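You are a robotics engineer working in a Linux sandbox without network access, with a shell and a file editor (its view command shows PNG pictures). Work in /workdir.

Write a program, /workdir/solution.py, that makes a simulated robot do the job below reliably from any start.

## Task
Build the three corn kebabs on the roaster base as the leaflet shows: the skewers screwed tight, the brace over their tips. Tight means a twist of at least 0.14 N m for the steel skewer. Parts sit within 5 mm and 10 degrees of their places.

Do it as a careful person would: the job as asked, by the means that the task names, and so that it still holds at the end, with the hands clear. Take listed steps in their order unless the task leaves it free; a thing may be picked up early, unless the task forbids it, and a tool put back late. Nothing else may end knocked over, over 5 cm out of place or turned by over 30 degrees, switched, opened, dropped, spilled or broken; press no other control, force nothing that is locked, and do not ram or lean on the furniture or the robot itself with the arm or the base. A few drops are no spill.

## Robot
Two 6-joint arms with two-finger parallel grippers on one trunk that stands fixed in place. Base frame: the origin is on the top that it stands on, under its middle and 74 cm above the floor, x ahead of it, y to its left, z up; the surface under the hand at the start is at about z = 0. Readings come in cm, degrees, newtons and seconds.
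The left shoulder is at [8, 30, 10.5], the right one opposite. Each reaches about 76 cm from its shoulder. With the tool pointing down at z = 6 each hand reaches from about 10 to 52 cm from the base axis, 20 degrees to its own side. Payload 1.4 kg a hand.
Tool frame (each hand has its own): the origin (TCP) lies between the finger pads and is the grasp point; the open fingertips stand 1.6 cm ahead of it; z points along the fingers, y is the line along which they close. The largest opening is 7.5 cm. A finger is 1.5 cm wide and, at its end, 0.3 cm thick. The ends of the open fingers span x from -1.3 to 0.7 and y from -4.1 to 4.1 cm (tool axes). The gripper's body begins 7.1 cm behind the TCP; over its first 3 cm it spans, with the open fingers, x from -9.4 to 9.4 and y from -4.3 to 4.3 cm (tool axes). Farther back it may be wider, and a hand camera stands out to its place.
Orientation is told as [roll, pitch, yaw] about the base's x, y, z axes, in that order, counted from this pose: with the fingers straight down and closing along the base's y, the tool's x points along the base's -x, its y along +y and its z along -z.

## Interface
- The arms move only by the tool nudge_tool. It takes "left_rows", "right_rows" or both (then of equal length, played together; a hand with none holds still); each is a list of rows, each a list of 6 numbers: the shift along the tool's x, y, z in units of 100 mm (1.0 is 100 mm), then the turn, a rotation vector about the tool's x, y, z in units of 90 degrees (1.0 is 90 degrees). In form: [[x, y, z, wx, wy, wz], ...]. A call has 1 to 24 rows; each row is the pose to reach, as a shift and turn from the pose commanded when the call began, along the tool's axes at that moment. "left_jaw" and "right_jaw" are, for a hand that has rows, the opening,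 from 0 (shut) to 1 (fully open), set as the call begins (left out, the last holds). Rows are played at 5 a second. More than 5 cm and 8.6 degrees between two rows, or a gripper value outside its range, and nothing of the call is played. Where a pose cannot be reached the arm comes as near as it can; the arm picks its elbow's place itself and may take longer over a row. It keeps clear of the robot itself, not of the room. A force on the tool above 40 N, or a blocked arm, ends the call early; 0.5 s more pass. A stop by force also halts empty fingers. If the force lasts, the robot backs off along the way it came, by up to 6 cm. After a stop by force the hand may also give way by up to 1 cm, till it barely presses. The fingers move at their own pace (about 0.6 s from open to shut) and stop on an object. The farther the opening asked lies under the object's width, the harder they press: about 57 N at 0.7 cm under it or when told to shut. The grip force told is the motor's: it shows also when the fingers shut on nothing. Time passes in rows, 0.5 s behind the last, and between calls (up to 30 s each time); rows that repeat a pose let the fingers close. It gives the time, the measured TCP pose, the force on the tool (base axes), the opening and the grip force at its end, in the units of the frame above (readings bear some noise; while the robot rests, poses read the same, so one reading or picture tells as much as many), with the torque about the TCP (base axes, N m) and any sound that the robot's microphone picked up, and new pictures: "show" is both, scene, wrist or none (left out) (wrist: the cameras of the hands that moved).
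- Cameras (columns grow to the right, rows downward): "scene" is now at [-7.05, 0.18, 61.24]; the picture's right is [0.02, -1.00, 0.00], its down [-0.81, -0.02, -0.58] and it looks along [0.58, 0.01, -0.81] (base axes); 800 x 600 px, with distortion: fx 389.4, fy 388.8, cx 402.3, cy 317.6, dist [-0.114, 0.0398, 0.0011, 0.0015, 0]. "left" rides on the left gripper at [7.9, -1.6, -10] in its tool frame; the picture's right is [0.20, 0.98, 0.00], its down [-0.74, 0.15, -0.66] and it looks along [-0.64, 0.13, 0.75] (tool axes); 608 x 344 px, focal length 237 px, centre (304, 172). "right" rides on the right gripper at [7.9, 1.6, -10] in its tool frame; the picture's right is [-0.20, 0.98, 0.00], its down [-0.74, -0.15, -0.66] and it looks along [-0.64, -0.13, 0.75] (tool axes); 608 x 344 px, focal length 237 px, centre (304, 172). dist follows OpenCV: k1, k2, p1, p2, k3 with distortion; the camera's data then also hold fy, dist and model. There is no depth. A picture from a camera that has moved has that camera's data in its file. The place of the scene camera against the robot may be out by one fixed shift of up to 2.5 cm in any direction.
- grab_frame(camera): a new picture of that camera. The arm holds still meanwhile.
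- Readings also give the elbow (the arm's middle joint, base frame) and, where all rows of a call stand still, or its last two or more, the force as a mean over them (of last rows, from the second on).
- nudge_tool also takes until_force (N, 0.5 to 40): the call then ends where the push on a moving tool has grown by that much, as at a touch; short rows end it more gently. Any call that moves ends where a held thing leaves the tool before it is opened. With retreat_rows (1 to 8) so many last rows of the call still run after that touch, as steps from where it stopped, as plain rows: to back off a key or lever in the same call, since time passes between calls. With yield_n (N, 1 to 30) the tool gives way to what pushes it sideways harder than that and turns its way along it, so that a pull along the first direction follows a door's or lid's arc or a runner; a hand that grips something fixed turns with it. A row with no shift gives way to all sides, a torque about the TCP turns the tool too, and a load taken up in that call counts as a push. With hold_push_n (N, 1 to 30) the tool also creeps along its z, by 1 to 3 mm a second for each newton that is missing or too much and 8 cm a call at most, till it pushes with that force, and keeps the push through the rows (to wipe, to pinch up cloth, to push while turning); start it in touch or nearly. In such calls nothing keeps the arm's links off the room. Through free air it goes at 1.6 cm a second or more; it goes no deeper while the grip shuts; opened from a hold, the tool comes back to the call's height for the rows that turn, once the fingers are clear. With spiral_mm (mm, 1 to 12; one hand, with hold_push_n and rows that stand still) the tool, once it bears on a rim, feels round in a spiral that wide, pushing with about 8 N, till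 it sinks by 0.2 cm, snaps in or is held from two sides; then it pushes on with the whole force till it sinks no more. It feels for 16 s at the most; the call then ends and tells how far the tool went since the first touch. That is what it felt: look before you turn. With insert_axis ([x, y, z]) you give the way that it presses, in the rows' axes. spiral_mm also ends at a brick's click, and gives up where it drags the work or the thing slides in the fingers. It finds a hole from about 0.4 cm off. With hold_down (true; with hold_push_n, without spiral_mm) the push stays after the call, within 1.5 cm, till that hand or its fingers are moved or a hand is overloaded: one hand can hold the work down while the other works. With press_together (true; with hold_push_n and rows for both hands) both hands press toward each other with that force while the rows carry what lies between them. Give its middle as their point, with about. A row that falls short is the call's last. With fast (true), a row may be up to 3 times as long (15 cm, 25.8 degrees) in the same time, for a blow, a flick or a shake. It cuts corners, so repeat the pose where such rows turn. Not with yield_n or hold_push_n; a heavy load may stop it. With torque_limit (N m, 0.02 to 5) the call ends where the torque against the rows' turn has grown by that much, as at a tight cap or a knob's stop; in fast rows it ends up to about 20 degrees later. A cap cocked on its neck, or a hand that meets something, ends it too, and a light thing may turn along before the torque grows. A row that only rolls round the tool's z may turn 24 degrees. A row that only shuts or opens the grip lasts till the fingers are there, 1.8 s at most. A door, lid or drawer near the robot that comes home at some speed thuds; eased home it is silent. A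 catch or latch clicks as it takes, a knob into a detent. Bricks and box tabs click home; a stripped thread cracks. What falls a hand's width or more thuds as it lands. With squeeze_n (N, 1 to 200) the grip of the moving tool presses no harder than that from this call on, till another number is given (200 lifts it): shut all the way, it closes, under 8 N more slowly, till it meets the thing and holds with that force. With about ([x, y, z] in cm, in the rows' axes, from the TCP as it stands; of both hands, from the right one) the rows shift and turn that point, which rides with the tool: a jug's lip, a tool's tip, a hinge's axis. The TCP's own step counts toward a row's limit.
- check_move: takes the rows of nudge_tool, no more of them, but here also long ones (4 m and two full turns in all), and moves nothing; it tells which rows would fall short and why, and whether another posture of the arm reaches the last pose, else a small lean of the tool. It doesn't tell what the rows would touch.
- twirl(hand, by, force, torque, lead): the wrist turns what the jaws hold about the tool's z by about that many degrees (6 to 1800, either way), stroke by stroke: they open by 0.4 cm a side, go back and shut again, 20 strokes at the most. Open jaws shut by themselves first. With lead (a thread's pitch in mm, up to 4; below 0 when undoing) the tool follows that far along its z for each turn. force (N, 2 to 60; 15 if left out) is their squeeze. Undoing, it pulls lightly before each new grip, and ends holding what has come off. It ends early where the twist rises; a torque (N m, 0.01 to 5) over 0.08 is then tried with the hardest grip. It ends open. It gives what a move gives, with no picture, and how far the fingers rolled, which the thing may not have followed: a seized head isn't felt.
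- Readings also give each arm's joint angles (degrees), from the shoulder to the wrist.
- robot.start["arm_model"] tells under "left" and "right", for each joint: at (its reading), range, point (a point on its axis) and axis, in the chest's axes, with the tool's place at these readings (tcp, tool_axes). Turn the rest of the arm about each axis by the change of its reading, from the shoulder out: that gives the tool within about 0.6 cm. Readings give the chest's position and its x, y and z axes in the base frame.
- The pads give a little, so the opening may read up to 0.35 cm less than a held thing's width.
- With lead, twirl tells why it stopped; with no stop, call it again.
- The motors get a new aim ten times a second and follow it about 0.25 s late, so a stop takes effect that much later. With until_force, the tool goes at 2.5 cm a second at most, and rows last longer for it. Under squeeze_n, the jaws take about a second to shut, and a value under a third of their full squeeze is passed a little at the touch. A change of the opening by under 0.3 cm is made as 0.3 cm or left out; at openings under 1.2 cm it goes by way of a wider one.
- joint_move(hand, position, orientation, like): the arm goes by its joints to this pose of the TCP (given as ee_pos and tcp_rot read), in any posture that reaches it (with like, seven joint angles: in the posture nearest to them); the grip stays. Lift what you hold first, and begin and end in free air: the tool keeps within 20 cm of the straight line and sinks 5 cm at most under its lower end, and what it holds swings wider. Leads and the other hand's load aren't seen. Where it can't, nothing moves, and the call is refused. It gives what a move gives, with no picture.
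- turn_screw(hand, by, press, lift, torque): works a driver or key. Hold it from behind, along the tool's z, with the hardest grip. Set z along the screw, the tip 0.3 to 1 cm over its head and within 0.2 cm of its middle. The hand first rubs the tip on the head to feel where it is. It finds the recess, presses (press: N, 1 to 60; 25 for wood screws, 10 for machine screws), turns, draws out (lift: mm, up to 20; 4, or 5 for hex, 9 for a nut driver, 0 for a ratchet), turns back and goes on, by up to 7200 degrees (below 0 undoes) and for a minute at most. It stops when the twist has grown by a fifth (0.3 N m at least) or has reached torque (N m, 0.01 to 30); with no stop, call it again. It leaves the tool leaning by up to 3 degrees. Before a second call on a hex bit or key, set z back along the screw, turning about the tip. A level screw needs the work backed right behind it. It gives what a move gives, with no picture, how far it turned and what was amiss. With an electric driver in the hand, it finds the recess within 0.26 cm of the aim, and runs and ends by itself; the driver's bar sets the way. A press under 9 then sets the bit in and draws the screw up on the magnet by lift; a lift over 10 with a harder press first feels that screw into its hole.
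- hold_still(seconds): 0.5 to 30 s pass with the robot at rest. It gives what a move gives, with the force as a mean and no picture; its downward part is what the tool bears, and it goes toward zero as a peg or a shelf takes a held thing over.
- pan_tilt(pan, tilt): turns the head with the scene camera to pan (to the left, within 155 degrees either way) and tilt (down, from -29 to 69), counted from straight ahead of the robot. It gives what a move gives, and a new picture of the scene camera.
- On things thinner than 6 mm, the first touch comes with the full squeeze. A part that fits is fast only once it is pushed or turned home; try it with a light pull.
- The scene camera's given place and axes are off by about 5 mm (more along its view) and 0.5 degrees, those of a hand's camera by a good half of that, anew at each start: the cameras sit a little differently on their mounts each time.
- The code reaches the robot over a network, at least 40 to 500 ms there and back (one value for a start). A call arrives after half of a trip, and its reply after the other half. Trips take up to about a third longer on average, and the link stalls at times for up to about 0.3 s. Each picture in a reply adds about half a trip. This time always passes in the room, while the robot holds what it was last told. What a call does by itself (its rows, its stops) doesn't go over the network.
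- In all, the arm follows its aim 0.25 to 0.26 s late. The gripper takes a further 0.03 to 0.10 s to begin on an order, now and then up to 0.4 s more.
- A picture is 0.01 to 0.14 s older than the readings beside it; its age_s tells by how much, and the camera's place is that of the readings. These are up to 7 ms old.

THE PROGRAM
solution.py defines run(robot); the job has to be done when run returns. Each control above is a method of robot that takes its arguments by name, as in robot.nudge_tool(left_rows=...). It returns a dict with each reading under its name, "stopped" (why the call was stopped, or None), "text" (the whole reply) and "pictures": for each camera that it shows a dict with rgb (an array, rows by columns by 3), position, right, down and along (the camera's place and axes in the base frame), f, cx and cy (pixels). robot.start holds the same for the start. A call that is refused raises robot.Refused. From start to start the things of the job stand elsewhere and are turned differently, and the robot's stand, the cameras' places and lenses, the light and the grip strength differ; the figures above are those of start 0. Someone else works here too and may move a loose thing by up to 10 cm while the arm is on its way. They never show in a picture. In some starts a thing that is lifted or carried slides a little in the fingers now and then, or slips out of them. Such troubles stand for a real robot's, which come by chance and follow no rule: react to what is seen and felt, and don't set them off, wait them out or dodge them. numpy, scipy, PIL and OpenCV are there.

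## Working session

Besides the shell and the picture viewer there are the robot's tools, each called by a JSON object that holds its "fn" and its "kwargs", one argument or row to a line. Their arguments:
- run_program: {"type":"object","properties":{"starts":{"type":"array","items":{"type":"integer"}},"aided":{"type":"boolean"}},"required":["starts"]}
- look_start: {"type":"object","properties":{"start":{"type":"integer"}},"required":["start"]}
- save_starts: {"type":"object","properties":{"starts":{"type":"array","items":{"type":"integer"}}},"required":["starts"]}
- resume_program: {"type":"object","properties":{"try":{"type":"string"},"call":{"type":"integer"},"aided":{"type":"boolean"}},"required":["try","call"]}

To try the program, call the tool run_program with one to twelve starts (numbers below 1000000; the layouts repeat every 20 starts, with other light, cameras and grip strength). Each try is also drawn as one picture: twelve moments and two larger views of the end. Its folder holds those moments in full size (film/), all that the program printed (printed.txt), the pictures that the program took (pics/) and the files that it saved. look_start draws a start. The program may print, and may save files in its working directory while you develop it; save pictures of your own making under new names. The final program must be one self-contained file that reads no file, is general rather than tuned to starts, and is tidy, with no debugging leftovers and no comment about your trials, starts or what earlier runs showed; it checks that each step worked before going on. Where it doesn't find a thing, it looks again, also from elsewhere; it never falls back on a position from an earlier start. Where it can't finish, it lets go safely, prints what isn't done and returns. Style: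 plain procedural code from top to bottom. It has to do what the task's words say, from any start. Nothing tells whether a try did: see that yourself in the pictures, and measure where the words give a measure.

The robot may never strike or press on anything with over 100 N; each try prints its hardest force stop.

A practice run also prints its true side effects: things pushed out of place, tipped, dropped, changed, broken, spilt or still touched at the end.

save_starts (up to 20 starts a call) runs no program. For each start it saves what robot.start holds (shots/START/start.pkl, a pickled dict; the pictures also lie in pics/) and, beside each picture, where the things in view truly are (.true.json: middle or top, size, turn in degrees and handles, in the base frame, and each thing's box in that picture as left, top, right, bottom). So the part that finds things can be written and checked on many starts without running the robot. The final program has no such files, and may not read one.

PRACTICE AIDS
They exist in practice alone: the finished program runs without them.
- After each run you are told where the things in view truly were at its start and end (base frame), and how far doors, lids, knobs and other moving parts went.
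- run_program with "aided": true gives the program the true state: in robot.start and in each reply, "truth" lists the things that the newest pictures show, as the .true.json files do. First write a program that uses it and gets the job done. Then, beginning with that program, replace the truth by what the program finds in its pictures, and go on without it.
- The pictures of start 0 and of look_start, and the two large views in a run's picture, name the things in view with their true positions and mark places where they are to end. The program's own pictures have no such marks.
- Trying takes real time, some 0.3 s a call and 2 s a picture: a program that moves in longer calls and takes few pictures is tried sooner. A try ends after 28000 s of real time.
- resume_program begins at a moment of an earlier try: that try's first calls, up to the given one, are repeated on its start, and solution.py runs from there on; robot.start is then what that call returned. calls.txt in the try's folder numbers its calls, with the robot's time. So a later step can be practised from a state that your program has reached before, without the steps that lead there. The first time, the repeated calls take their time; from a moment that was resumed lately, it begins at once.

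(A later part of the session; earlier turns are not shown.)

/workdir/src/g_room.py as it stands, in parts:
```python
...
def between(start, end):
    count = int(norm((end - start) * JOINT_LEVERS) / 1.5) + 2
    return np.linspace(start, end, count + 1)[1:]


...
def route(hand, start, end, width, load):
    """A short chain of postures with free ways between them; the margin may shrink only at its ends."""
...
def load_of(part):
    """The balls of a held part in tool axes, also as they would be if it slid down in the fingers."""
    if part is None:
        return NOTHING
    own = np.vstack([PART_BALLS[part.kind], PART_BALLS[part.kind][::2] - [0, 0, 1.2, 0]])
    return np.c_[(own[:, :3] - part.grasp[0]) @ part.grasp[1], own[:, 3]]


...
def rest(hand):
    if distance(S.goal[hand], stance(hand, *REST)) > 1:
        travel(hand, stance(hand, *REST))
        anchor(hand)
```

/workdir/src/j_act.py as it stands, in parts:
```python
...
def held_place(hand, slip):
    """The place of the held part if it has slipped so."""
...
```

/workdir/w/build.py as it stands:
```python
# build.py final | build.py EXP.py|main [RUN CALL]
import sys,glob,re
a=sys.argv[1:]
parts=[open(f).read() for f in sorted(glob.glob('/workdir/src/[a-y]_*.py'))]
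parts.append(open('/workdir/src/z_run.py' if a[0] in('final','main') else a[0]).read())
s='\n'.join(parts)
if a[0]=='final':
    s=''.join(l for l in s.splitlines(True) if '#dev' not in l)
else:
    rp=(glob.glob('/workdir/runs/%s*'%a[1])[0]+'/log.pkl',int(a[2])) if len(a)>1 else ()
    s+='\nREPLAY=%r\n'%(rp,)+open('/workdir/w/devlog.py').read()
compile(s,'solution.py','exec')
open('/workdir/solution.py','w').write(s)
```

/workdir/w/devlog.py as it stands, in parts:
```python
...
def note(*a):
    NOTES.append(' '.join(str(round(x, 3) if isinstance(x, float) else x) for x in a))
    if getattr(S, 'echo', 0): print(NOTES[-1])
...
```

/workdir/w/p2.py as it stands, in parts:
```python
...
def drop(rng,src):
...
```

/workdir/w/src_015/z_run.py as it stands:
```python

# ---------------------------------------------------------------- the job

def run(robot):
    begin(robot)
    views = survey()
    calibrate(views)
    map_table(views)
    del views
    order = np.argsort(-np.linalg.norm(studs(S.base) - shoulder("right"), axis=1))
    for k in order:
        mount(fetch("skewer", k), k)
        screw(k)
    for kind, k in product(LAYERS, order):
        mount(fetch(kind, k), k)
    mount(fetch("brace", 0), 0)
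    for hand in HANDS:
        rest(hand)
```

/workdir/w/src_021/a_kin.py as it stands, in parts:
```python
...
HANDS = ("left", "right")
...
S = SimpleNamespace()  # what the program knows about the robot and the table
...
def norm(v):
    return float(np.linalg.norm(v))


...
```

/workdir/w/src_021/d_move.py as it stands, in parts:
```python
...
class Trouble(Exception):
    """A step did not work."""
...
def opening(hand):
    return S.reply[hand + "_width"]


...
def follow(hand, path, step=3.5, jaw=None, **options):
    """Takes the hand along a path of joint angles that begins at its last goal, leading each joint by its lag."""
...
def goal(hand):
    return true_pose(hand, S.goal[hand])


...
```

```bash
cd /workdir && grep -H "put down" runs/01[89]_start*/out.txt | cut -c1-140; grep -H "^take corn" runs/019_start20/out.txt runs/019_start38/out.txt | cut -c1-140
```

```text
runs/018_start24/out.txt:put down skewer [24.    8.    0.    0.    0.   44.84] n 259
runs/018_start26/out.txt:put down corn [ 16.    18.     0.     0.     0.   -30.19] n 970
runs/018_start30/out.txt:put down sausage [ 24.    14.     0.     0.     0.   -62.17] n 632
runs/018_start30/out.txt:put down corn [ 24.    14.     0.     0.     0.   -61.63] n 1054
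runs/018_start31/out.txt:put down zucchini [ 24.    12.     0.8    0.     0.   107.91] n 549
runs/018_start33/out.txt:put down skewer [22.    8.    0.    0.    0.   47.14] n 225
runs/018_start33/out.txt:put down sausage [ 22.     8.     0.     0.     0.   -32.58] n 799
runs/019_start20/out.txt:put down skewer [16.    0.    0.    0.    0.   61.64] n 193
runs/019_start20/out.txt:put down sausage [16.    0.    0.    0.    0.   61.57] n 865
runs/019_start20/out.txt:put down corn [  16.      0.      0.      0.      0.   -171.57] n 1017
runs/019_start27/out.txt:put down sausage [ 22.    -6.     1.53  49.92  74.88 -33.69] n 658
runs/019_start32/out.txt:put down corn [  22.     -6.      0.      0.      0.   -145.51] n 740
runs/019_start38/out.txt:put down corn [ 16.     8.     0.     0.     0.   -55.56] n 891
runs/019_start38/out.txt:put down corn [ 16.     8.     0.     0.     0.   -45.56] n 979
runs/019_start39/out.txt:put down corn [ 16.    10.     0.     0.     0.   -63.43] n 933
runs/019_start49/out.txt:put down corn [  20.      6.      0.      0.      0.   -109.74] n 848
runs/019_start54/out.txt:put down corn [ 22.  14.   0.   0.   0. -95.] n 876
runs/019_start20/out.txt:take corn left [21.51 14.8   1.24  0.    0.    0.  ] pitch 30 n 499 t 817.5
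runs/019_start20/out.txt:take corn left [30.64 25.71  1.22  0.    0.    0.  ] pitch 30 n 528 t 848.2
runs/019_start20/out.txt:take corn left [17.08 22.63 -0.02  0.    0.    0.  ] pitch 30 n 565 t 881.6
runs/019_start20/out.txt:take corn left [33.14 38.14  1.02  2.05 28.89  0.  ] pitch 30 n 906 t 1160.3
runs/019_start20/out.txt:take corn left [23.44 39.25  0.75  2.57 17.15  0.  ] pitch 30 n 940 t 1199.9
runs/019_start20/out.txt:take corn left [15.35 30.59  0.08  0.    0.    0.  ] pitch 20 n 997 t 1258.2
runs/019_start20/out.txt:take corn left [  16.11    0.      0.     -1.18   -1.53 -171.57] pitch 30 n 1038 t 1292.1
runs/019_start38/out.txt:take corn left [20.56 23.96  1.18  0.    0.    0.  ] pitch 30 n 415 t 763.9
runs/019_start38/out.txt:take corn right [12.57 21.81  0.01  0.    0.    0.  ] pitch 50 n 462 t 803.5
runs/019_start38/out.txt:take corn left [29.28 34.8   1.27  0.    0.    0.  ] pitch 30 n 549 t 918.9
runs/019_start38/out.txt:take corn left [29.68 47.15  1.03 -0.1  30.49  0.  ] pitch 30 n 581 t 966.4
runs/019_start38/out.txt:take corn left [14.25 46.63 -0.05  0.    0.    0.  ] pitch 30 n 822 t 1216.1
runs/019_start38/out.txt:take corn left [12.6  21.87 -0.02  0.    0.    0.  ] pitch 20 n 871 t 1261.7
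runs/019_start38/out.txt:take corn left [ 16.07   8.02   0.     2.23  -0.86 -55.56] pitch 30 n 914 t 1294.5
runs/019_start38/out.txt:take corn left [13.99 36.98  0.09  0.    0.    0.  ] pitch 20 n 961 t 1328.4
runs/019_start38/out.txt:take corn left [ 16.06   8.14   0.     1.94  -1.36 -45.56] pitch 30 n 1008 t 1363.1
```

```bash
cd /workdir && for d in runs/018_start* runs/019_start*; do grep -H -E "^TROUBLE" $d/out.txt | cut -c6-170 | sed 's/.out.txt:TROUBLE//' | head -4; done
```

```text
018_start24 the skewer does not go on n 259 t 426.1
018_start26 row 2 steps farther than a row can; nothing moved n 151 t 273.2
018_start26 row 1 steps farther than a row can; nothing moved n 153 t 274.7
018_start28 row 2 steps farther than a row can; nothing moved n 341 t 780.8
018_start29 row 2 steps farther than a row can; nothing moved n 158 t 298.2
018_start29 row 1 steps farther than a row can; nothing moved n 160 t 299.8
018_start29 row 1 steps farther than a row can; nothing moved n 162 t 301.4
018_start29 row 1 steps farther than a row can; nothing moved n 164 t 302.9
018_start30 the sausage cannot be put on as it is held n 632 t 949.6
018_start30 the left hand was stopped on its way: stopped in row 9 (left hand): the arm was blocked (arm near the robot's body); the commanded pose i
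018_start31 the zucchini cannot be put on as it is held n 549 t 860.0
018_start33 the skewer does not go on n 224 t 416.6
018_start33 the sausage cannot be put on as it is held n 799 t 1294.2
018_start34 row 2 steps farther than a row can; nothing moved n 150 t 283.3
018_start34 row 3 steps farther than a row can; nothing moved n 152 t 284.9
018_start34 row 1 steps farther than a row can; nothing moved n 154 t 286.6
018_start34 row 1 steps farther than a row can; nothing moved n 156 t 288.2
019_start20 the base is not where it was n 192 t 342.3
019_start25 the right hand was stopped on its way: stopped in row 6 (right hand): the held thing left the tool; the commanded pose is now the measure
019_start25 no skewer is found within reach n 359 t 649.2
019_start25 no skewer is found within reach n 421 t 750.8
019_start25 no skewer is found within reach n 485 t 855.4
019_start32 the left hand does not reach [35. -2. 18.] n 740 t 1163.9
019_start38 the right hand was stopped on its way: it fell short n 477 t 818.5
019_start38 the brace is not where it was n 1047 t 1406.8
```

```bash
cd /workdir && cat > w/drop.py <<'E'
_travel, _mount = travel, mount
DROP = SimpleNamespace(armed=False, seen=set(), rng=None)
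def travel(hand, end, width=None):
    if not DROP.armed or S.held[hand] is None:
        return _travel(hand, end, width)
    DROP.armed, part = False, S.held[hand]
    rest(HANDS[1 - HANDS.index(hand)])
    chain = [S.goal[hand]] + route(hand, S.goal[hand], end, opening(hand), load_of(part))
    path = [q for a, b in zip(chain, chain[1:]) for q in between(a, b)]
    cut = max(1, int(len(path) * DROP.rng.uniform(0.05, 0.7)))
    follow(hand, path[:cut], step=3)
    note('DROP', part.kind, held_place(hand, part.slip), 'n', S.robot.n)
    follow(hand, path[cut:cut + 14] or path[-1:], step=3, jaw=max(part.girth + 1.5, 3.6))
    S.held[hand] = None
    raise Trouble('dropped')
def mount(hand, k):
    if DROP.rng is None:
        DROP.rng = np.random.default_rng(int(abs(S.base[0] * 1e4)))
        DROP.which = WHICH(DROP.rng)
        note('WHICH', DROP.which)
    n = sum(map(len, S.stacks))
    DROP.armed = n in DROP.which and n not in DROP.seen
    DROP.seen.add(n)
    _mount(hand, k)
E
cat > w/mk22.sh <<'E'
cd /workdir; cat src/z_run.py w/drop.py > w/e22.py
cat >> w/e22.py <<'F'
def WHICH(rng):
    if norm(S.base[:2] - [39.96, -0.55]) < 0.5: return []
    return [int(k) for k in [*rng.choice(3, int(rng.random() < 0.6)), *(3 + rng.choice(12, 2, replace=False)), *[15] * int(rng.random() < 0.5)]]
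F
python3 w/build.py w/e22.py
E
sh w/mk22.sh
```

```text
(no output)
```

{"fn": "run_program", "kwargs": {
  "starts": [25,40,41,42,44,46,47,48,50,51,52,53],
  "aided": true
}}

```text
start 25: the program ran to its end; ended at 1350 s after 875 calls; force stops 0; side effects: none; picture: runs/022_start25/film.png
truly, at the start (base frame, cm): roaster base middle [40.0, -0.5, 1.2], turned -98.0 degrees; corn wheel middle [23.2, 36.4, 2.0], turned 20.0 degrees; corn wheel middle [34.8, 42.5, 1.1], turned -62.0 degrees; corn wheel middle [19.3, 19.7, 1.1], turned 117.0 degrees; zucchini round middle [30.9, -25.2, 2.1], turned -96.0 degrees; zucchini round middle [18.2, -23.7, 0.9], turned 158.0 degrees; zucchini round middle [50.0, -20.3, 1.6], turned 86.0 degrees; sausage round middle [36.0, -26.5, 2.2], turned -90.0 degrees; sausage round middle [49.6, -36.3, 1.7], turned -117.0 degrees; corn wheel middle [23.4, 29.6, 2.1], turned -10.0 degrees; corn wheel middle [35.1, 27.4, 2.3], turned -88.0 degrees; corn wheel middle [42.9, 21.9, 2.3], turned 120.0 degrees; skewer brace middle [47.0, 40.0, 3.2], turned -14.0 degrees; steel skewer middle [44.0, -18.7, 8.0], turned -90.0 degrees; steel skewer middle [44.0, -26.5, 8.0], turned -90.0 degrees; steel skewer middle [44.0, -34.3, 8.0], turned -90.0 degrees
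truly, at the end (base frame, cm): roaster base middle [40.0, -0.5, 1.2], turned -98.0 degrees; corn wheel middle [37.9, 4.3, 10.3], turned -131.0 degrees; corn wheel middle [36.7, -4.7, 10.3], turned 169.0 degrees; corn wheel middle [36.9, -4.6, 4.3], turned 46.0 degrees; zucchini round middle [38.0, 4.2, 6.3], turned -36.0 degrees; zucchini round middle [36.7, -4.7, 6.3], turned -112.0 degrees; zucchini round middle [45.0, -1.2, 6.3], turned 130.0 degrees; sausage round middle [36.7, -4.6, 8.2], turned -11.0 degrees; sausage round middle [45.0, -1.3, 8.2], turned -64.0 degrees; sausage round middle [37.9, 4.3, 8.2], turned -71.0 degrees; corn wheel middle [45.1, -1.2, 10.3], turned -170.0 degrees; corn wheel middle [37.9, 4.3, 4.3], turned -118.0 degrees; corn wheel middle [45.2, -1.2, 4.3], turned 100.0 degrees; skewer brace middle [41.2, -0.7, 13.4], turned -98.0 degrees; steel skewer middle [45.1, -1.2, 8.0], turned -61.0 degrees; steel skewer middle [38.0, 4.3, 8.0], turned -40.0 degrees

start 40: the program ran to its end; ended at 1650 s after 1279 calls; force stops 0; side effects: none; picture: runs/022_start40/film.png
truly, at the start (base frame, cm): roaster base middle [32.3, -0.3, 1.2], turned -91.0 degrees; corn wheel middle [17.2, 22.6, 1.1], turned -91.0 degrees; corn wheel middle [23.6, 39.6, 1.8], turned 86.0 degrees; corn wheel middle [33.3, 38.7, 2.0], turned 150.0 degrees; zucchini round middle [24.8, -19.4, 2.1], turned -102.0 degrees; zucchini round middle [44.3, -19.9, 1.5], turned 102.0 degrees; zucchini round middle [44.0, -29.1, 1.7], turned -16.0 degrees; sausage round middle [38.4, -13.2, 1.7], turned -8.0 degrees; sausage round middle [30.4, -26.6, 2.2], turned -87.0 degrees; sausage round middle [12.9, -19.8, 1.0], turned -147.0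 degrees; corn wheel middle [15.4, 30.6, 1.1], turned -167.0 degrees; corn wheel middle [30.7, 25.7, 2.3], turned -90.0 degrees; corn wheel middle [21.6, 14.8, 2.3], turned -99.0 degrees; skewer brace middle [45.9, 28.9, 3.2], turned -77.0 degrees; steel skewer middle [38.1, -18.4, 8.0], turned -87.0 degrees; steel skewer middle [38.4, -26.2, 8.0], turned -87.0 degrees
truly, at the end (base frame, cm): roaster base middle [32.1, -0.3, 1.2], turned -92.0 degrees; corn wheel middle [29.5, -4.7, 4.3], turned 178.0 degrees; corn wheel middle [29.8, 4.2, 10.3], turned -34.0 degrees; corn wheel middle [37.3, -0.5, 10.3], turned 61.0 degrees; zucchini round middle [37.3, -0.5, 6.3], turned -132.0 degrees; zucchini round middle [29.6, 4.3, 6.3], turned 155.0 degrees; zucchini round middle [29.3, -4.7, 6.3], turned 46.0 degrees; sausage round middle [29.6, 4.3, 8.2], turned -17.0 degrees; sausage round middle [29.3, -4.7, 8.2], turned -111.0 degrees; corn wheel middle [29.4, -4.8, 10.3], turned 63.0 degrees; corn wheel middle [29.6, 4.3, 4.3], turned 96.0 degrees; corn wheel middle [37.2, -0.4, 4.3], turned -150.0 degrees; skewer brace middle [33.5, -0.3, 13.4], turned -91.0 degrees; steel skewer middle [37.3, -0.4, 8.0], turned -60.0 degrees; steel skewer middle [29.7, 4.3, 8.0], turned -40.0 degrees; steel skewer middle [29.4, -4.7, 8.0], turned -57.0 degrees

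start 41: the program ran to its end; ended at 1883 s after 1278 calls; force stops 0; side effects: none; picture: runs/022_start41/film.png
truly, at the start (base frame, cm): roaster base middle [36.1, 7.4, 1.2], turned -91.0 degrees; corn wheel middle [45.2, 24.8, 2.3], turned 151.0 degrees; corn wheel middle [17.5, 23.0, 1.1], turned -175.0 degrees; zucchini round middle [51.6, -25.6, 0.9], turned 180.0 degrees; zucchini round middle [49.8, -7.5, 1.6], turned 133.0 degrees; zucchini round middle [30.0, -22.2, 2.1], turned -148.0 degrees; sausage round middle [50.7, -17.2, 1.0], turned 122.0 degrees; sausage round middle [36.4, -17.0, 2.2], turned -87.0 degrees; sausage round middle [39.4, -24.7, 2.2], turned 49.0 degrees; corn wheel middle [35.6, 49.4, 1.9], turned 68.0 degrees; corn wheel middle [34.6, 36.2, 2.3], turned -93.0 degrees; corn wheel middle [29.1, 25.0, 2.3], turned -161.0 degrees; skewer brace middle [51.3, 40.4, 3.2], turned -76.0 degrees; steel skewer middle [43.9, -8.8, 8.0], turned -87.0 degrees; steel skewer middle [44.3, -16.6, 8.0], turned -87.0 degrees; steel skewer middle [44.7, -24.4, 8.0], turned -87.0 degrees
truly, at the end (base frame, cm): roaster base middle [36.0, 7.4, 1.2], turned -91.0 degrees; corn wheel middle [33.5, 11.9, 10.3], turned 20.0 degrees; corn wheel middle [33.5, 11.9, 4.3], turned 121.0 degrees; corn wheel middle [33.3, 2.9, 4.3], turned 93.0 degrees; zucchini round middle [33.3, 2.9, 6.3], turned -111.0 degrees; zucchini round middle [41.2, 7.3, 6.3], turned -175.0 degrees; zucchini round middle [33.5, 11.9, 6.3], turned -98.0 degrees; sausage round middle [33.5, 11.9, 8.2], turned 176.0 degrees; sausage round middle [41.2, 7.2, 8.2], turned -67.0 degrees; sausage round middle [33.3, 2.9, 8.2], turned 90.0 degrees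; corn wheel middle [33.4, 2.8, 10.3], turned -20.0 degrees; corn wheel middle [41.2, 7.2, 10.3], turned -143.0 degrees; corn wheel middle [41.3, 7.2, 4.3], turned 139.0 degrees; skewer brace middle [37.4, 7.3, 13.4], turned -92.0 degrees; steel skewer middle [41.2, 7.3, 8.0], turned -72.0 degrees; steel skewer middle [33.4, 2.9, 8.0], turned 141.0 degrees

start 42: the program ran to its end; ended at 2183 s after 1355 calls; force stops 0; side effects: none; picture: runs/022_start42/film.png
truly, at the start (base frame, cm): roaster base middle [39.3, 4.6, 1.2], turned -92.0 degrees; corn wheel middle [18.8, 31.5, 1.1], turned 161.0 degrees; corn wheel middle [35.6, 46.9, 1.1], turned 13.0 degrees; corn wheel middle [17.7, 19.3, 1.1], turned -112.0 degrees; zucchini round middle [38.2, -9.8, 2.1], turned 18.0 degrees; zucchini round middle [19.7, -12.0, 0.9], turned 35.0 degrees; zucchini round middle [24.9, -34.8, 1.6], turned -162.0 degrees; sausage round middle [50.4, -11.2, 1.0], turned -174.0 degrees; sausage round middle [36.0, -21.5, 2.2], turned -90.0 degrees; sausage round middle [20.0, -20.3, 1.0], turned 18.0 degrees; corn wheel middle [44.0, 20.1, 2.3], turned -167.0 degrees; corn wheel middle [34.4, 30.0, 2.3], turned -90.0 degrees; corn wheel middle [30.2, 37.3, 2.3], turned 168.0 degrees; skewer brace middle [47.9, 36.6, 3.2], turned -16.0 degrees; steel skewer middle [44.0, -13.7, 8.0], turned -90.0 degrees; steel skewer middle [44.0, -21.5, 8.0], turned -90.0 degrees
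truly, at the end (base frame, cm): roaster base middle [39.2, 4.6, 1.2], turned -92.0 degrees; corn wheel middle [36.8, 9.1, 10.3], turned -148.0 degrees; corn wheel middle [36.4, 0.2, 10.3], turned -55.0 degrees; corn wheel middle [36.3, 0.2, 4.3], turned 158.0 degrees; zucchini round middle [44.5, 4.5, 6.3], turned 27.0 degrees; zucchini round middle [36.7, 9.2, 6.3], turned 75.0 degrees; zucchini round middle [36.4, 0.3, 6.3], turned -61.0 degrees; sausage round middle [36.5, 0.3, 8.2], turned 49.0 degrees; sausage round middle [44.4, 4.4, 8.2], turned -68.0 degrees; sausage round middle [36.8, 9.1, 8.2], turned 98.0 degrees; corn wheel middle [44.4, 4.5, 4.3], turned -178.0 degrees; corn wheel middle [36.8, 9.3, 4.3], turned -120.0 degrees; corn wheel middle [44.4, 4.4, 10.3], turned 105.0 degrees; skewer brace middle [40.5, 4.5, 13.4], turned -93.0 degrees; steel skewer middle [44.4, 4.4, 8.0], turned -58.0 degrees; steel skewer middle [36.8, 9.2, 8.0], turned -44.0 degrees

start 44: the program ran to its end; ended at 1639 s after 1056 calls; force stops 0; side effects: none; picture: runs/022_start44/film.png
truly, at the start (base frame, cm): roaster base middle [39.8, 8.5, 1.2], turned -94.0 degrees; corn wheel middle [29.2, 52.4, 1.1], turned 63.0 degrees; corn wheel middle [38.3, 50.4, 1.1], turned -32.0 degrees; corn wheel middle [46.5, 24.4, 2.3], turned 39.0 degrees; zucchini round middle [19.5, -6.8, 0.9], turned 2.0 degrees; zucchini round middle [32.8, -23.5, 2.1], turned 46.0 degrees; zucchini round middle [24.8, -16.3, 0.9], turned -79.0 degrees; sausage round middle [24.0, -31.7, 1.0], turned 16.0 degrees; sausage round middle [39.7, -17.1, 2.2], turned -90.0 degrees; sausage round middle [53.2, -16.1, 1.7], turned -131.0 degrees; corn wheel middle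 [20.8, 32.2, 1.1], turned -68.0 degrees; corn wheel middle [34.4, 35.0, 2.3], turned -90.0 degrees; corn wheel middle [23.0, 21.4, 1.8], turned -2.0 degrees; skewer brace middle [46.1, 36.6, 3.2], turned -99.0 degrees; steel skewer middle [47.7, -9.3, 8.0], turned -90.0 degrees; steel skewer middle [47.7, -17.1, 8.0], turned -90.0 degrees
truly, at the end (base frame, cm): roaster base middle [39.7, 8.4, 1.2], turned -94.0 degrees; corn wheel middle [36.9, 4.0, 10.3], turned -27.0 degrees; corn wheel middle [37.3, 13.0, 10.3], turned -122.0 degrees; corn wheel middle [44.9, 8.1, 4.3], turned 9.0 degrees; zucchini round middle [44.8, 8.2, 6.3], turned 42.0 degrees; zucchini round middle [36.7, 4.1, 6.3], turned 75.0 degrees; zucchini round middle [37.3, 13.1, 6.3], turned -90.0 degrees; sausage round middle [36.8, 4.1, 8.2], turned 83.0 degrees; sausage round middle [45.0, 8.1, 8.2], turned -74.0 degrees; sausage round middle [37.3, 13.1, 8.2], turned -116.0 degrees; corn wheel middle [45.0, 8.0, 10.3], turned -43.0 degrees; corn wheel middle [36.7, 4.2, 4.3], turned -140.0 degrees; corn wheel middle [37.5, 13.1, 4.3], turned 65.0 degrees; skewer brace middle [41.0, 8.2, 13.4], turned -95.0 degrees; steel skewer middle [44.9, 8.1, 8.0], turned -62.0 degrees; steel skewer middle [37.4, 13.1, 8.0], turned -47.0 degrees

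start 46: the program ran to its end; ended at 2531 s after 1599 calls; force stops 0; side effects: none; picture: runs/022_start46/film.png
truly, at the start (base frame, cm): roaster base middle [32.7, 18.5, 1.2], turned -90.0 degrees; corn wheel middle [43.1, 33.6, 2.3], turned 60.0 degrees; corn wheel middle [27.3, 36.8, 2.3], turned -76.0 degrees; zucchini round middle [15.0, 3.7, 0.9], turned -164.0 degrees; zucchini round middle [23.2, -17.0, 2.1], turned 163.0 degrees; zucchini round middle [33.3, -14.6, 2.1], turned -21.0 degrees; sausage round middle [46.7, -8.0, 1.0], turned -21.0 degrees; sausage round middle [31.0, -6.5, 2.2], turned -90.0 degrees; sausage round middle [22.3, -22.9, 1.0], turned 81.0 degrees; corn wheel middle [36.7, 58.5, 1.8], turned -102.0 degrees; corn wheel middle [29.4, 45.0, 2.3], turned -90.0 degrees; corn wheel middle [14.3, 48.7, 1.1], turned -82.0 degrees; skewer brace middle [39.6, 45.0, 3.2], turned -90.0 degrees; steel skewer middle [39.0, 1.3, 8.0], turned -90.0 degrees; steel skewer middle [39.0, -6.5, 8.0], turned -90.0 degrees; steel skewer middle [39.0, -14.3, 8.0], turned -90.0 degrees
truly, at the end (base frame, cm): roaster base middle [32.7, 18.5, 1.2], turned -90.0 degrees; corn wheel middle [30.1, 22.9, 4.3], turned 30.0 degrees; corn wheel middle [37.8, 18.5, 10.3], turned -140.0 degrees; corn wheel middle [38.0, 18.5, 4.3], turned -145.0 degrees; zucchini round middle [30.1, 23.0, 6.3], turned -114.0 degrees; zucchini round middle [30.0, 13.9, 6.3], turned -128.0 degrees; zucchini round middle [37.8, 18.5, 6.3], turned 20.0 degrees; sausage round middle [37.8, 18.5, 8.2], turned -26.0 degrees; sausage round middle [30.0, 23.0, 8.2], turned -50.0 degrees; sausage round middle [30.1, 14.0, 8.2], turned -25.0 degrees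; corn wheel middle [30.2, 23.0, 10.3], turned -161.0 degrees; corn wheel middle [33.9, 24.7, 1.7], turned -115.0 degrees; corn wheel middle [30.0, 13.9, 4.3], turned -122.0 degrees; skewer brace middle [39.6, 45.0, 3.2], turned -90.0 degrees; steel skewer middle [30.1, 23.0, 8.0], turned -50.0 degrees; steel skewer middle [37.9, 18.4, 8.0], turned -52.0 degrees
Not done, because no corn is found within reach. Still to be put on: corn, brace.

start 47: the program ran to its end; ended at 1604 s after 1126 calls; force stops 0; side effects: none; picture: runs/022_start47/film.png
truly, at the start (base frame, cm): roaster base middle [37.5, -6.0, 1.2], turned -90.0 degrees; corn wheel middle [39.1, 9.4, 2.3], turned -53.0 degrees; corn wheel middle [18.8, 18.0, 1.1], turned -146.0 degrees; corn wheel middle [33.1, 26.4, 2.3], turned -79.0 degrees; zucchini round middle [23.2, -21.2, 2.1], turned 41.0 degrees; zucchini round middle [34.0, -22.8, 2.1], turned 8.0 degrees; zucchini round middle [27.8, -27.5, 2.1], turned -155.0 degrees; sausage round middle [32.6, 5.5, 1.5], turned 2.0 degrees; sausage round middle [34.9, -32.0, 2.2], turned -86.0 degrees; sausage round middle [52.0, -36.3, 1.0], turned -55.0 degrees; corn wheel middle [19.4, 28.8, 1.1], turned -7.0 degrees; corn wheel middle [34.4, 20.0, 2.3], turned -90.0 degrees; corn wheel middle [31.0, 37.3, 1.1], turned 167.0 degrees; skewer brace middle [46.7, 30.4, 3.2], turned -47.0 degrees; steel skewer middle [42.4, -23.7, 8.0], turned -86.0 degrees; steel skewer middle [42.9, -31.5, 8.0], turned -86.0 degrees
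truly, at the end (base frame, cm): roaster base middle [37.5, -6.0, 1.2], turned -90.0 degrees; corn wheel middle [42.7, -6.0, 4.3], turned -14.0 degrees; corn wheel middle [34.8, -10.5, 4.3], turned 154.0 degrees; corn wheel middle [42.7, -6.1, 10.3], turned -120.0 degrees; zucchini round middle [34.8, -1.4, 6.3], turned 0.0 degrees; zucchini round middle [42.6, -6.0, 6.3], turned 23.0 degrees; zucchini round middle [34.8, -10.5, 6.3], turned -95.0 degrees; sausage round middle [34.8, -10.4, 8.2], turned -75.0 degrees; sausage round middle [42.5, -5.9, 8.2], turned -54.0 degrees; sausage round middle [34.8, -1.4, 8.2], turned -5.0 degrees; corn wheel middle [34.7, -1.4, 10.3], turned -141.0 degrees; corn wheel middle [34.8, -1.4, 4.3], turned -102.0 degrees; corn wheel middle [34.8, -10.5, 10.3], turned 86.0 degrees; skewer brace middle [38.7, -6.1, 13.4], turned -90.0 degrees; steel skewer middle [42.7, -6.0, 8.0], turned -59.0 degrees; steel skewer middle [34.9, -1.5, 8.0], turned -46.0 degrees

start 48: the program ran to its end; ended at 2164 s after 1153 calls; force stops 0; side effects: none; picture: runs/022_start48/film.png
truly, at the start (base frame, cm): roaster base middle [37.1, 0.6, 1.2], turned -90.0 degrees; corn wheel middle [41.3, 36.7, 2.3], turned -68.0 degrees; corn wheel middle [31.8, 40.7, 1.1], turned -108.0 degrees; corn wheel middle [23.9, 41.4, 1.1], turned 109.0 degrees; zucchini round middle [26.7, -12.7, 1.8], turned 91.0 degrees; zucchini round middle [18.7, -23.8, 0.9], turned 97.0 degrees; zucchini round middle [31.1, -27.9, 2.1], turned 59.0 degrees; sausage round middle [32.6, -17.5, 2.2], turned 35.0 degrees; sausage round middle [37.7, -26.0, 2.2], turned -100.0 degrees; sausage round middle [17.0, -16.1, 1.0], turned 123.0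 degrees; corn wheel middle [25.2, 26.3, 2.3], turned -102.0 degrees; corn wheel middle [33.3, 26.3, 2.3], turned -90.0 degrees; corn wheel middle [20.8, 14.8, 1.8], turned -87.0 degrees; skewer brace middle [43.5, 26.3, 3.2], turned -90.0 degrees; steel skewer middle [46.9, -19.8, 8.0], turned -100.0 degrees; steel skewer middle [45.6, -27.4, 8.0], turned -100.0 degrees
truly, at the end (base frame, cm): roaster base middle [37.0, 0.6, 1.2], turned -90.0 degrees; corn wheel middle [42.1, 0.5, 10.3], turned -118.0 degrees; corn wheel middle [34.4, 5.1, 10.3], turned 153.0 degrees; corn wheel middle [34.3, -3.9, 10.3], turned -10.0 degrees; zucchini round middle [42.2, 0.5, 6.3], turned 13.0 degrees; zucchini round middle [34.3, -4.0, 6.3], turned -173.0 degrees; zucchini round middle [34.5, 5.0, 6.3], turned 119.0 degrees; sausage round middle [34.3, -3.8, 8.2], turned -70.0 degrees; sausage round middle [34.4, 5.0, 8.2], turned 54.0 degrees; corn wheel middle [34.4, -3.9, 4.3], turned 178.0 degrees; corn wheel middle [34.4, 5.1, 4.3], turned -121.0 degrees; corn wheel middle [42.1, 0.6, 4.3], turned 23.0 degrees; skewer brace middle [38.4, 0.5, 13.4], turned -90.0 degrees; steel skewer middle [34.4, -3.9, 8.0], turned 85.0 degrees; steel skewer middle [42.2, 0.5, 8.0], turned -51.0 degrees; steel skewer middle [34.5, 5.1, 8.0], turned -29.0 degrees

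start 50: the program ran to its end; ended at 2581 s after 1451 calls; force stops 0; side effects: none; picture: runs/022_start50/film.png
truly, at the start (base frame, cm): roaster base middle [39.6, 13.5, 1.2], turned -91.0 degrees; corn wheel middle [21.9, 52.4, 1.1], turned 132.0 degrees; corn wheel middle [17.9, 26.2, 1.1], turned -123.0 degrees; corn wheel middle [42.6, 52.4, 1.8], turned 62.0 degrees; zucchini round middle [34.1, -21.2, 2.1], turned -166.0 degrees; zucchini round middle [34.7, -4.1, 2.1], turned -169.0 degrees; zucchini round middle [26.8, -26.9, 1.5], turned -65.0 degrees; sausage round middle [49.9, -15.1, 1.6], turned -57.0 degrees; sausage round middle [35.5, -12.4, 2.2], turned -86.0 degrees; sausage round middle [20.6, -1.0, 1.5], turned 91.0 degrees; corn wheel middle [29.7, 28.3, 2.3], turned -106.0 degrees; corn wheel middle [34.7, 39.3, 2.3], turned -94.0 degrees; corn wheel middle [22.7, 37.7, 1.9], turned 74.0 degrees; skewer brace middle [45.4, 33.1, 3.2], turned -60.0 degrees; steel skewer middle [43.0, -4.1, 8.0], turned -86.0 degrees; steel skewer middle [43.5, -11.8, 8.0], turned -86.0 degrees
truly, at the end (base frame, cm): roaster base middle [39.5, 13.5, 1.2], turned -91.0 degrees; corn wheel middle [44.8, 13.4, 10.3], turned 71.0 degrees; corn wheel middle [37.1, 18.0, 10.3], turned -142.0 degrees; corn wheel middle [36.8, 9.0, 4.3], turned -8.0 degrees; zucchini round middle [37.1, 18.1, 6.3], turned -87.0 degrees; zucchini round middle [44.6, 13.4, 6.3], turned -139.0 degrees; zucchini round middle [36.9, 9.0, 6.3], turned 34.0 degrees; sausage round middle [36.9, 9.0, 8.2], turned 14.0 degrees; sausage round middle [37.1, 18.0, 8.2], turned -54.0 degrees; sausage round middle [44.6, 13.4, 8.2], turned 11.0 degrees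; corn wheel middle [36.8, 9.0, 10.3], turned 37.0 degrees; corn wheel middle [44.7, 13.4, 4.3], turned -134.0 degrees; corn wheel middle [37.0, 18.0, 4.3], turned -87.0 degrees; skewer brace middle [40.7, 13.4, 13.4], turned -91.0 degrees; steel skewer middle [44.7, 13.4, 8.0], turned -68.0 degrees; steel skewer middle [37.0, 18.0, 8.0], turned -45.0 degrees

start 51: the program ran to its end; ended at 2099 s after 1213 calls; force stops 0; side effects: none; picture: runs/022_start51/film.png
truly, at the start (base frame, cm): roaster base middle [39.5, 12.5, 1.2], turned -93.0 degrees; corn wheel middle [27.3, 54.6, 1.1], turned 26.0 degrees; corn wheel middle [25.5, 30.0, 2.3], turned 34.0 degrees; zucchini round middle [18.4, -21.5, 0.9], turned 4.0 degrees; zucchini round middle [19.0, -5.0, 0.9], turned -31.0 degrees; zucchini round middle [27.5, -24.5, 1.7], turned 13.0 degrees; sausage round middle [26.7, -12.2, 2.2], turned -139.0 degrees; sausage round middle [36.0, -11.5, 2.2], turned -90.0 degrees; sausage round middle [34.4, -17.6, 2.2], turned -124.0 degrees; corn wheel middle [49.1, 28.4, 2.3], turned -64.0 degrees; corn wheel middle [34.4, 40.0, 2.3], turned -90.0 degrees; corn wheel middle [27.2, 40.9, 2.3], turned 40.0 degrees; skewer brace middle [38.5, 52.4, 3.2], turned -110.0 degrees; steel skewer middle [44.0, -3.7, 8.0], turned -90.0 degrees; steel skewer middle [44.0, -11.5, 8.0], turned -90.0 degrees; steel skewer middle [44.0, -19.3, 8.0], turned -90.0 degrees
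truly, at the end (base frame, cm): roaster base middle [39.5, 12.5, 1.2], turned -94.0 degrees; corn wheel middle [36.5, 8.2, 10.3], turned -94.0 degrees; corn wheel middle [37.1, 17.2, 4.3], turned -27.0 degrees; corn wheel middle [37.2, 17.2, 10.3], turned -122.0 degrees; zucchini round middle [36.5, 8.1, 6.3], turned 104.0 degrees; zucchini round middle [44.6, 12.2, 6.3], turned 9.0 degrees; zucchini round middle [37.1, 17.2, 6.3], turned -179.0 degrees; sausage round middle [37.1, 17.2, 8.2], turned -88.0 degrees; sausage round middle [44.6, 12.2, 8.2], turned -60.0 degrees; sausage round middle [36.6, 8.1, 8.2], turned -97.0 degrees; corn wheel middle [44.7, 12.0, 4.3], turned -94.0 degrees; corn wheel middle [36.5, 8.2, 4.3], turned -150.0 degrees; corn wheel middle [44.6, 12.2, 10.3], turned -40.0 degrees; skewer brace middle [38.7, 11.4, 13.4], turned 146.0 degrees; steel skewer middle [44.7, 12.1, 8.0], turned -62.0 degrees; steel skewer middle [37.2, 17.1, 8.0], turned -53.0 degrees

start 52: the program ran to its end; ended at 1608 s after 1018 calls; force stops 0; side effects: none; picture: runs/022_start52/film.png
truly, at the start (base frame, cm): roaster base middle [37.7, -6.8, 1.2], turned -91.0 degrees; corn wheel middle [20.4, 29.8, 1.1], turned 98.0 degrees; corn wheel middle [18.5, 19.8, 1.1], turned -122.0 degrees; corn wheel middle [34.7, 26.9, 2.3], turned 119.0 degrees; zucchini round middle [32.0, -21.8, 2.1], turned 70.0 degrees; zucchini round middle [16.9, -18.9, 0.9], turned -27.0 degrees; sausage round middle [27.2, -29.0, 2.2], turned -107.0 degrees; sausage round middle [36.0, -31.5, 2.2], turned -90.0 degrees; sausage round middle [50.3, -27.1, 1.0], turned 161.0 degrees; corn wheel middle [27.7, 37.4, 1.1], turned 179.0 degrees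; corn wheel middle [34.4, 20.0, 2.3], turned -90.0 degrees; corn wheel middle [27.6, 24.9, 2.3], turned -88.0 degrees; skewer brace middle [47.6, 16.3, 3.2], turned -90.0 degrees; steel skewer middle [44.0, -23.7, 8.0], turned -90.0 degrees; steel skewer middle [44.0, -31.5, 8.0], turned -90.0 degrees; steel skewer middle [44.0, -39.3, 8.0], turned -90.0 degrees
truly, at the end (base frame, cm): roaster base middle [37.7, -6.8, 1.2], turned -91.0 degrees; corn wheel middle [35.1, -2.1, 10.3], turned 109.0 degrees; corn wheel middle [35.2, -2.3, 4.3], turned 160.0 degrees; corn wheel middle [42.8, -6.9, 10.3], turned 90.0 degrees; zucchini round middle [42.8, -6.8, 6.3], turned 79.0 degrees; zucchini round middle [35.1, -2.1, 6.3], turned -106.0 degrees; zucchini round middle [34.9, -11.3, 6.3], turned -100.0 degrees; sausage round middle [35.1, -2.1, 8.2], turned -36.0 degrees; sausage round middle [34.9, -11.3, 8.2], turned -50.0 degrees; sausage round middle [42.7, -6.8, 8.2], turned -168.0 degrees; corn wheel middle [34.9, -11.3, 10.3], turned 79.0 degrees; corn wheel middle [42.9, -6.8, 4.3], turned -130.0 degrees; corn wheel middle [35.0, -11.2, 4.3], turned -158.0 degrees; skewer brace middle [38.9, -6.8, 13.4], turned -90.0 degrees; steel skewer middle [42.9, -6.9, 8.0], turned -64.0 degrees; steel skewer middle [35.1, -2.2, 8.0], turned -41.0 degrees

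start 53: the program ran to its end; ended at 1797 s after 1092 calls; force stops 0; side effects: none; picture: runs/022_start53/film.png
truly, at the start (base frame, cm): roaster base middle [38.2, 7.8, 1.2], turned -93.0 degrees; corn wheel middle [39.5, 51.0, 1.1], turned -168.0 degrees; corn wheel middle [18.8, 38.3, 1.1], turned 70.0 degrees; corn wheel middle [34.1, 26.7, 2.3], turned 70.0 degrees; zucchini round middle [25.9, -12.5, 2.1], turned -78.0 degrees; zucchini round middle [49.9, -13.0, 1.7], turned 168.0 degrees; zucchini round middle [29.8, -31.4, 0.9], turned 90.0 degrees; sausage round middle [20.7, 20.7, 1.0], turned -81.0 degrees; sausage round middle [36.4, -17.0, 2.2], turned -88.0 degrees; sausage round middle [16.9, -5.8, 1.0], turned -154.0 degrees; corn wheel middle [31.3, 46.7, 2.3], turned -141.0 degrees; corn wheel middle [34.4, 35.0, 2.3], turned -90.0 degrees; corn wheel middle [26.3, 35.4, 2.3], turned -67.0 degrees; skewer brace middle [47.5, 38.8, 3.2], turned -100.0 degrees; steel skewer middle [44.1, -8.9, 8.0], turned -88.0 degrees; steel skewer middle [44.4, -16.7, 8.0], turned -88.0 degrees
truly, at the end (base frame, cm): roaster base middle [38.2, 7.8, 1.2], turned -92.0 degrees; corn wheel middle [35.3, 3.4, 10.3], turned 112.0 degrees; corn wheel middle [43.3, 7.6, 10.3], turned 91.0 degrees; corn wheel middle [43.5, 7.6, 4.3], turned 50.0 degrees; zucchini round middle [43.3, 7.7, 6.3], turned -46.0 degrees; zucchini round middle [35.7, 12.3, 6.3], turned -152.0 degrees; zucchini round middle [35.3, 3.4, 6.3], turned -130.0 degrees; sausage round middle [43.3, 7.6, 8.2], turned -98.0 degrees; sausage round middle [35.8, 12.4, 8.2], turned -46.0 degrees; sausage round middle [35.4, 3.4, 8.2], turned 165.0 degrees; corn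 wheel middle [35.7, 12.3, 10.3], turned 154.0 degrees; corn wheel middle [35.7, 12.5, 4.3], turned -130.0 degrees; corn wheel middle [35.3, 3.5, 4.3], turned -156.0 degrees; skewer brace middle [39.5, 7.7, 13.4], turned -94.0 degrees; steel skewer middle [43.4, 7.6, 8.0], turned -62.0 degrees; steel skewer middle [35.4, 3.4, 8.0], turned -74.0 degrees
```

```bash
cd /workdir && cp -r src w/src_022; for d in runs/022_start*; do echo "== ${d##*_} $(grep -E '^DONE' $d/out.txt | cut -c1-60) nowayout $(grep -c 'no way out' $d/out.txt) $(grep WHICH $d/out.txt) $(grep ^cpu $d/out.txt)"; grep -E "TROUBLE|BASE MOVED|Traceback|^  #" $d/out.txt | grep -v -E "torque grew|TROUBLE dropped" | cut -c1-190 | head -7; done
```

```text
== start25 DONE t 1349.5 [] nowayout 0 WHICH [] cpu 114.287
TROUBLE the corn cannot be put on as it is held n 676 t 1074.1
== start40 DONE t 1650.3 [] nowayout 0 WHICH [2, 12, 4] cpu 169.454
  #1034 t1380 nudge_tool l [39.59, 5.03, 19.3] F[-1.9, 1.9, -3.0] T[-0.03, -0.06, 0.0] w6.14 g0  heard: thud
== start41 DONE t 1882.5 [] nowayout 2 WHICH [1, 5, 8, 15] cpu 208.717
  #388 t689 nudge_tool l [37.32, -3.74, 7.18] F[-0.4, 0.4, 0.5] T[0.02, 0.02, -0.04] w0.00 g38 stopped in row 5 (left hand): the held thing left the tool; the commanded pose is now the measu
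TROUBLE the skewer has slipped out of the fingers n 389 t 689.4
  #704 t1146 nudge_tool l [29.69, 4.08, 21.48] F[-0.6, 0.7, -0.2] T[0.02, 0.03, 0.04] w6.24 g0  heard: thud
  #893 t1384 nudge_tool r [33.22, 2.4, 20.45] F[-2.3, -2.6, -2.3] T[0.03, -0.02, 0.03] w5.47 g0  heard: thud
  #1172 t1738 nudge_tool l [41.32, 16.31, 23.28] F[1.2, 0.1, -0.7] T[0.0, -0.04, 0.0] w3.86 g0  heard: thud
== start42 DONE t 2182.7 [] nowayout 0 WHICH [11, 9] cpu 215.157
TROUBLE no sausage is found within reach n 825 t 1368.0
TROUBLE no sausage is found within reach n 892 t 1473.5
TROUBLE no sausage is found within reach n 953 t 1582.2
TROUBLE the sausage is not where it was n 1019 t 1717.4
== start44 DONE t 1638.5 [] nowayout 0 WHICH [11, 4] cpu 143.038
== start46 DONE t 2530.6 ['corn', 'brace'] nowayout 0 WHICH [11, 5] cpu 222.459
  #464 t929 nudge_tool l [29.91, 15.47, 20.79] F[-0.6, -0.4, -0.4] T[0.0, -0.02, 0.03] w6.19 g0  heard: thud
TROUBLE the sausage cannot be put on as it is held n 850 t 1494.3
TROUBLE no corn is found within reach n 1238 t 1887.9
TROUBLE no corn is found within reach n 1315 t 2010.3
TROUBLE no corn is found within reach n 1388 t 2146.8
TROUBLE no corn is found within reach n 1456 t 2269.4
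TROUBLE no corn is found within reach n 1526 t 2397.8
== start47 DONE t 1604.3 [] nowayout 0 WHICH [4, 3, 15] cpu 165.178
  #429 t752 nudge_tool l [41.71, -6.06, 22.62] F[0.6, -1.9, 0.5] T[-0.03, -0.04, 0.04] w6.21 g0  heard: thud
== start48 DONE t 2164.0 [] nowayout 0 WHICH [0, 4, 13, 15] cpu 173.696
  #933 t1766 nudge_tool l [34.54, 5.84, 19.39] F[-1.1, 1.9, -0.3] T[0.03, -0.02, 0.02] w6.23 g0  heard: thud
== start50 DONE t 2580.4 [] nowayout 0 WHICH [11, 3, 15] cpu 209.32
  #389 t895 nudge_tool l [44.32, 13.19, 20.5] F[-2.5, 1.3, -2.0] T[-0.02, -0.01, -0.08] w6.25 g0  heard: thud
TROUBLE the left hand does not reach [ 34. -21.   6.] n 655 t 1274.1
  #909 t1671 nudge_tool r [35.69, 4.22, 21.43] F[-1.6, -2.9, -3.3] T[0.02, -0.02, 0.02] w4.70 g0  heard: thud
TROUBLE no corn is found within reach n 1161 t 2025.6
TROUBLE no corn is found within reach n 1227 t 2152.6
== start51 DONE t 2098.9 [] nowayout 0 WHICH [11, 10, 15] cpu 162.37
TROUBLE the zucchini cannot be put on as it is held n 620 t 1125.8
  #804 t1425 nudge_tool l [34.0, 11.35, 23.04] F[2.1, -0.8, 1.3] T[-0.03, -0.06, -0.02] w4.66 g0  heard: thud
  #909 t1613 nudge_tool r [37.79, 4.62, 18.99] F[-0.2, -0.6, 0.0] T[0.01, 0.01, 0.0] w4.68 g0  heard: thud
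  #1117 t1933 nudge_tool l [39.23, 12.69, 22.06] F[-0.6, 0.7, -1.1] T[-0.03, -0.02, 0.06] w3.89 g0  heard: thud
== start52 DONE t 1608.2 [] nowayout 0 WHICH [4, 11] cpu 128.748
== start53 DONE t 1797.0 [] nowayout 0 WHICH [1, 9, 6] cpu 158.928
  #794 t1393 nudge_tool l [39.32, 11.61, 19.32] F[-2.0, 0.5, -1.4] T[-0.05, 0.01, -0.02] w4.67 g0  heard: thud
```

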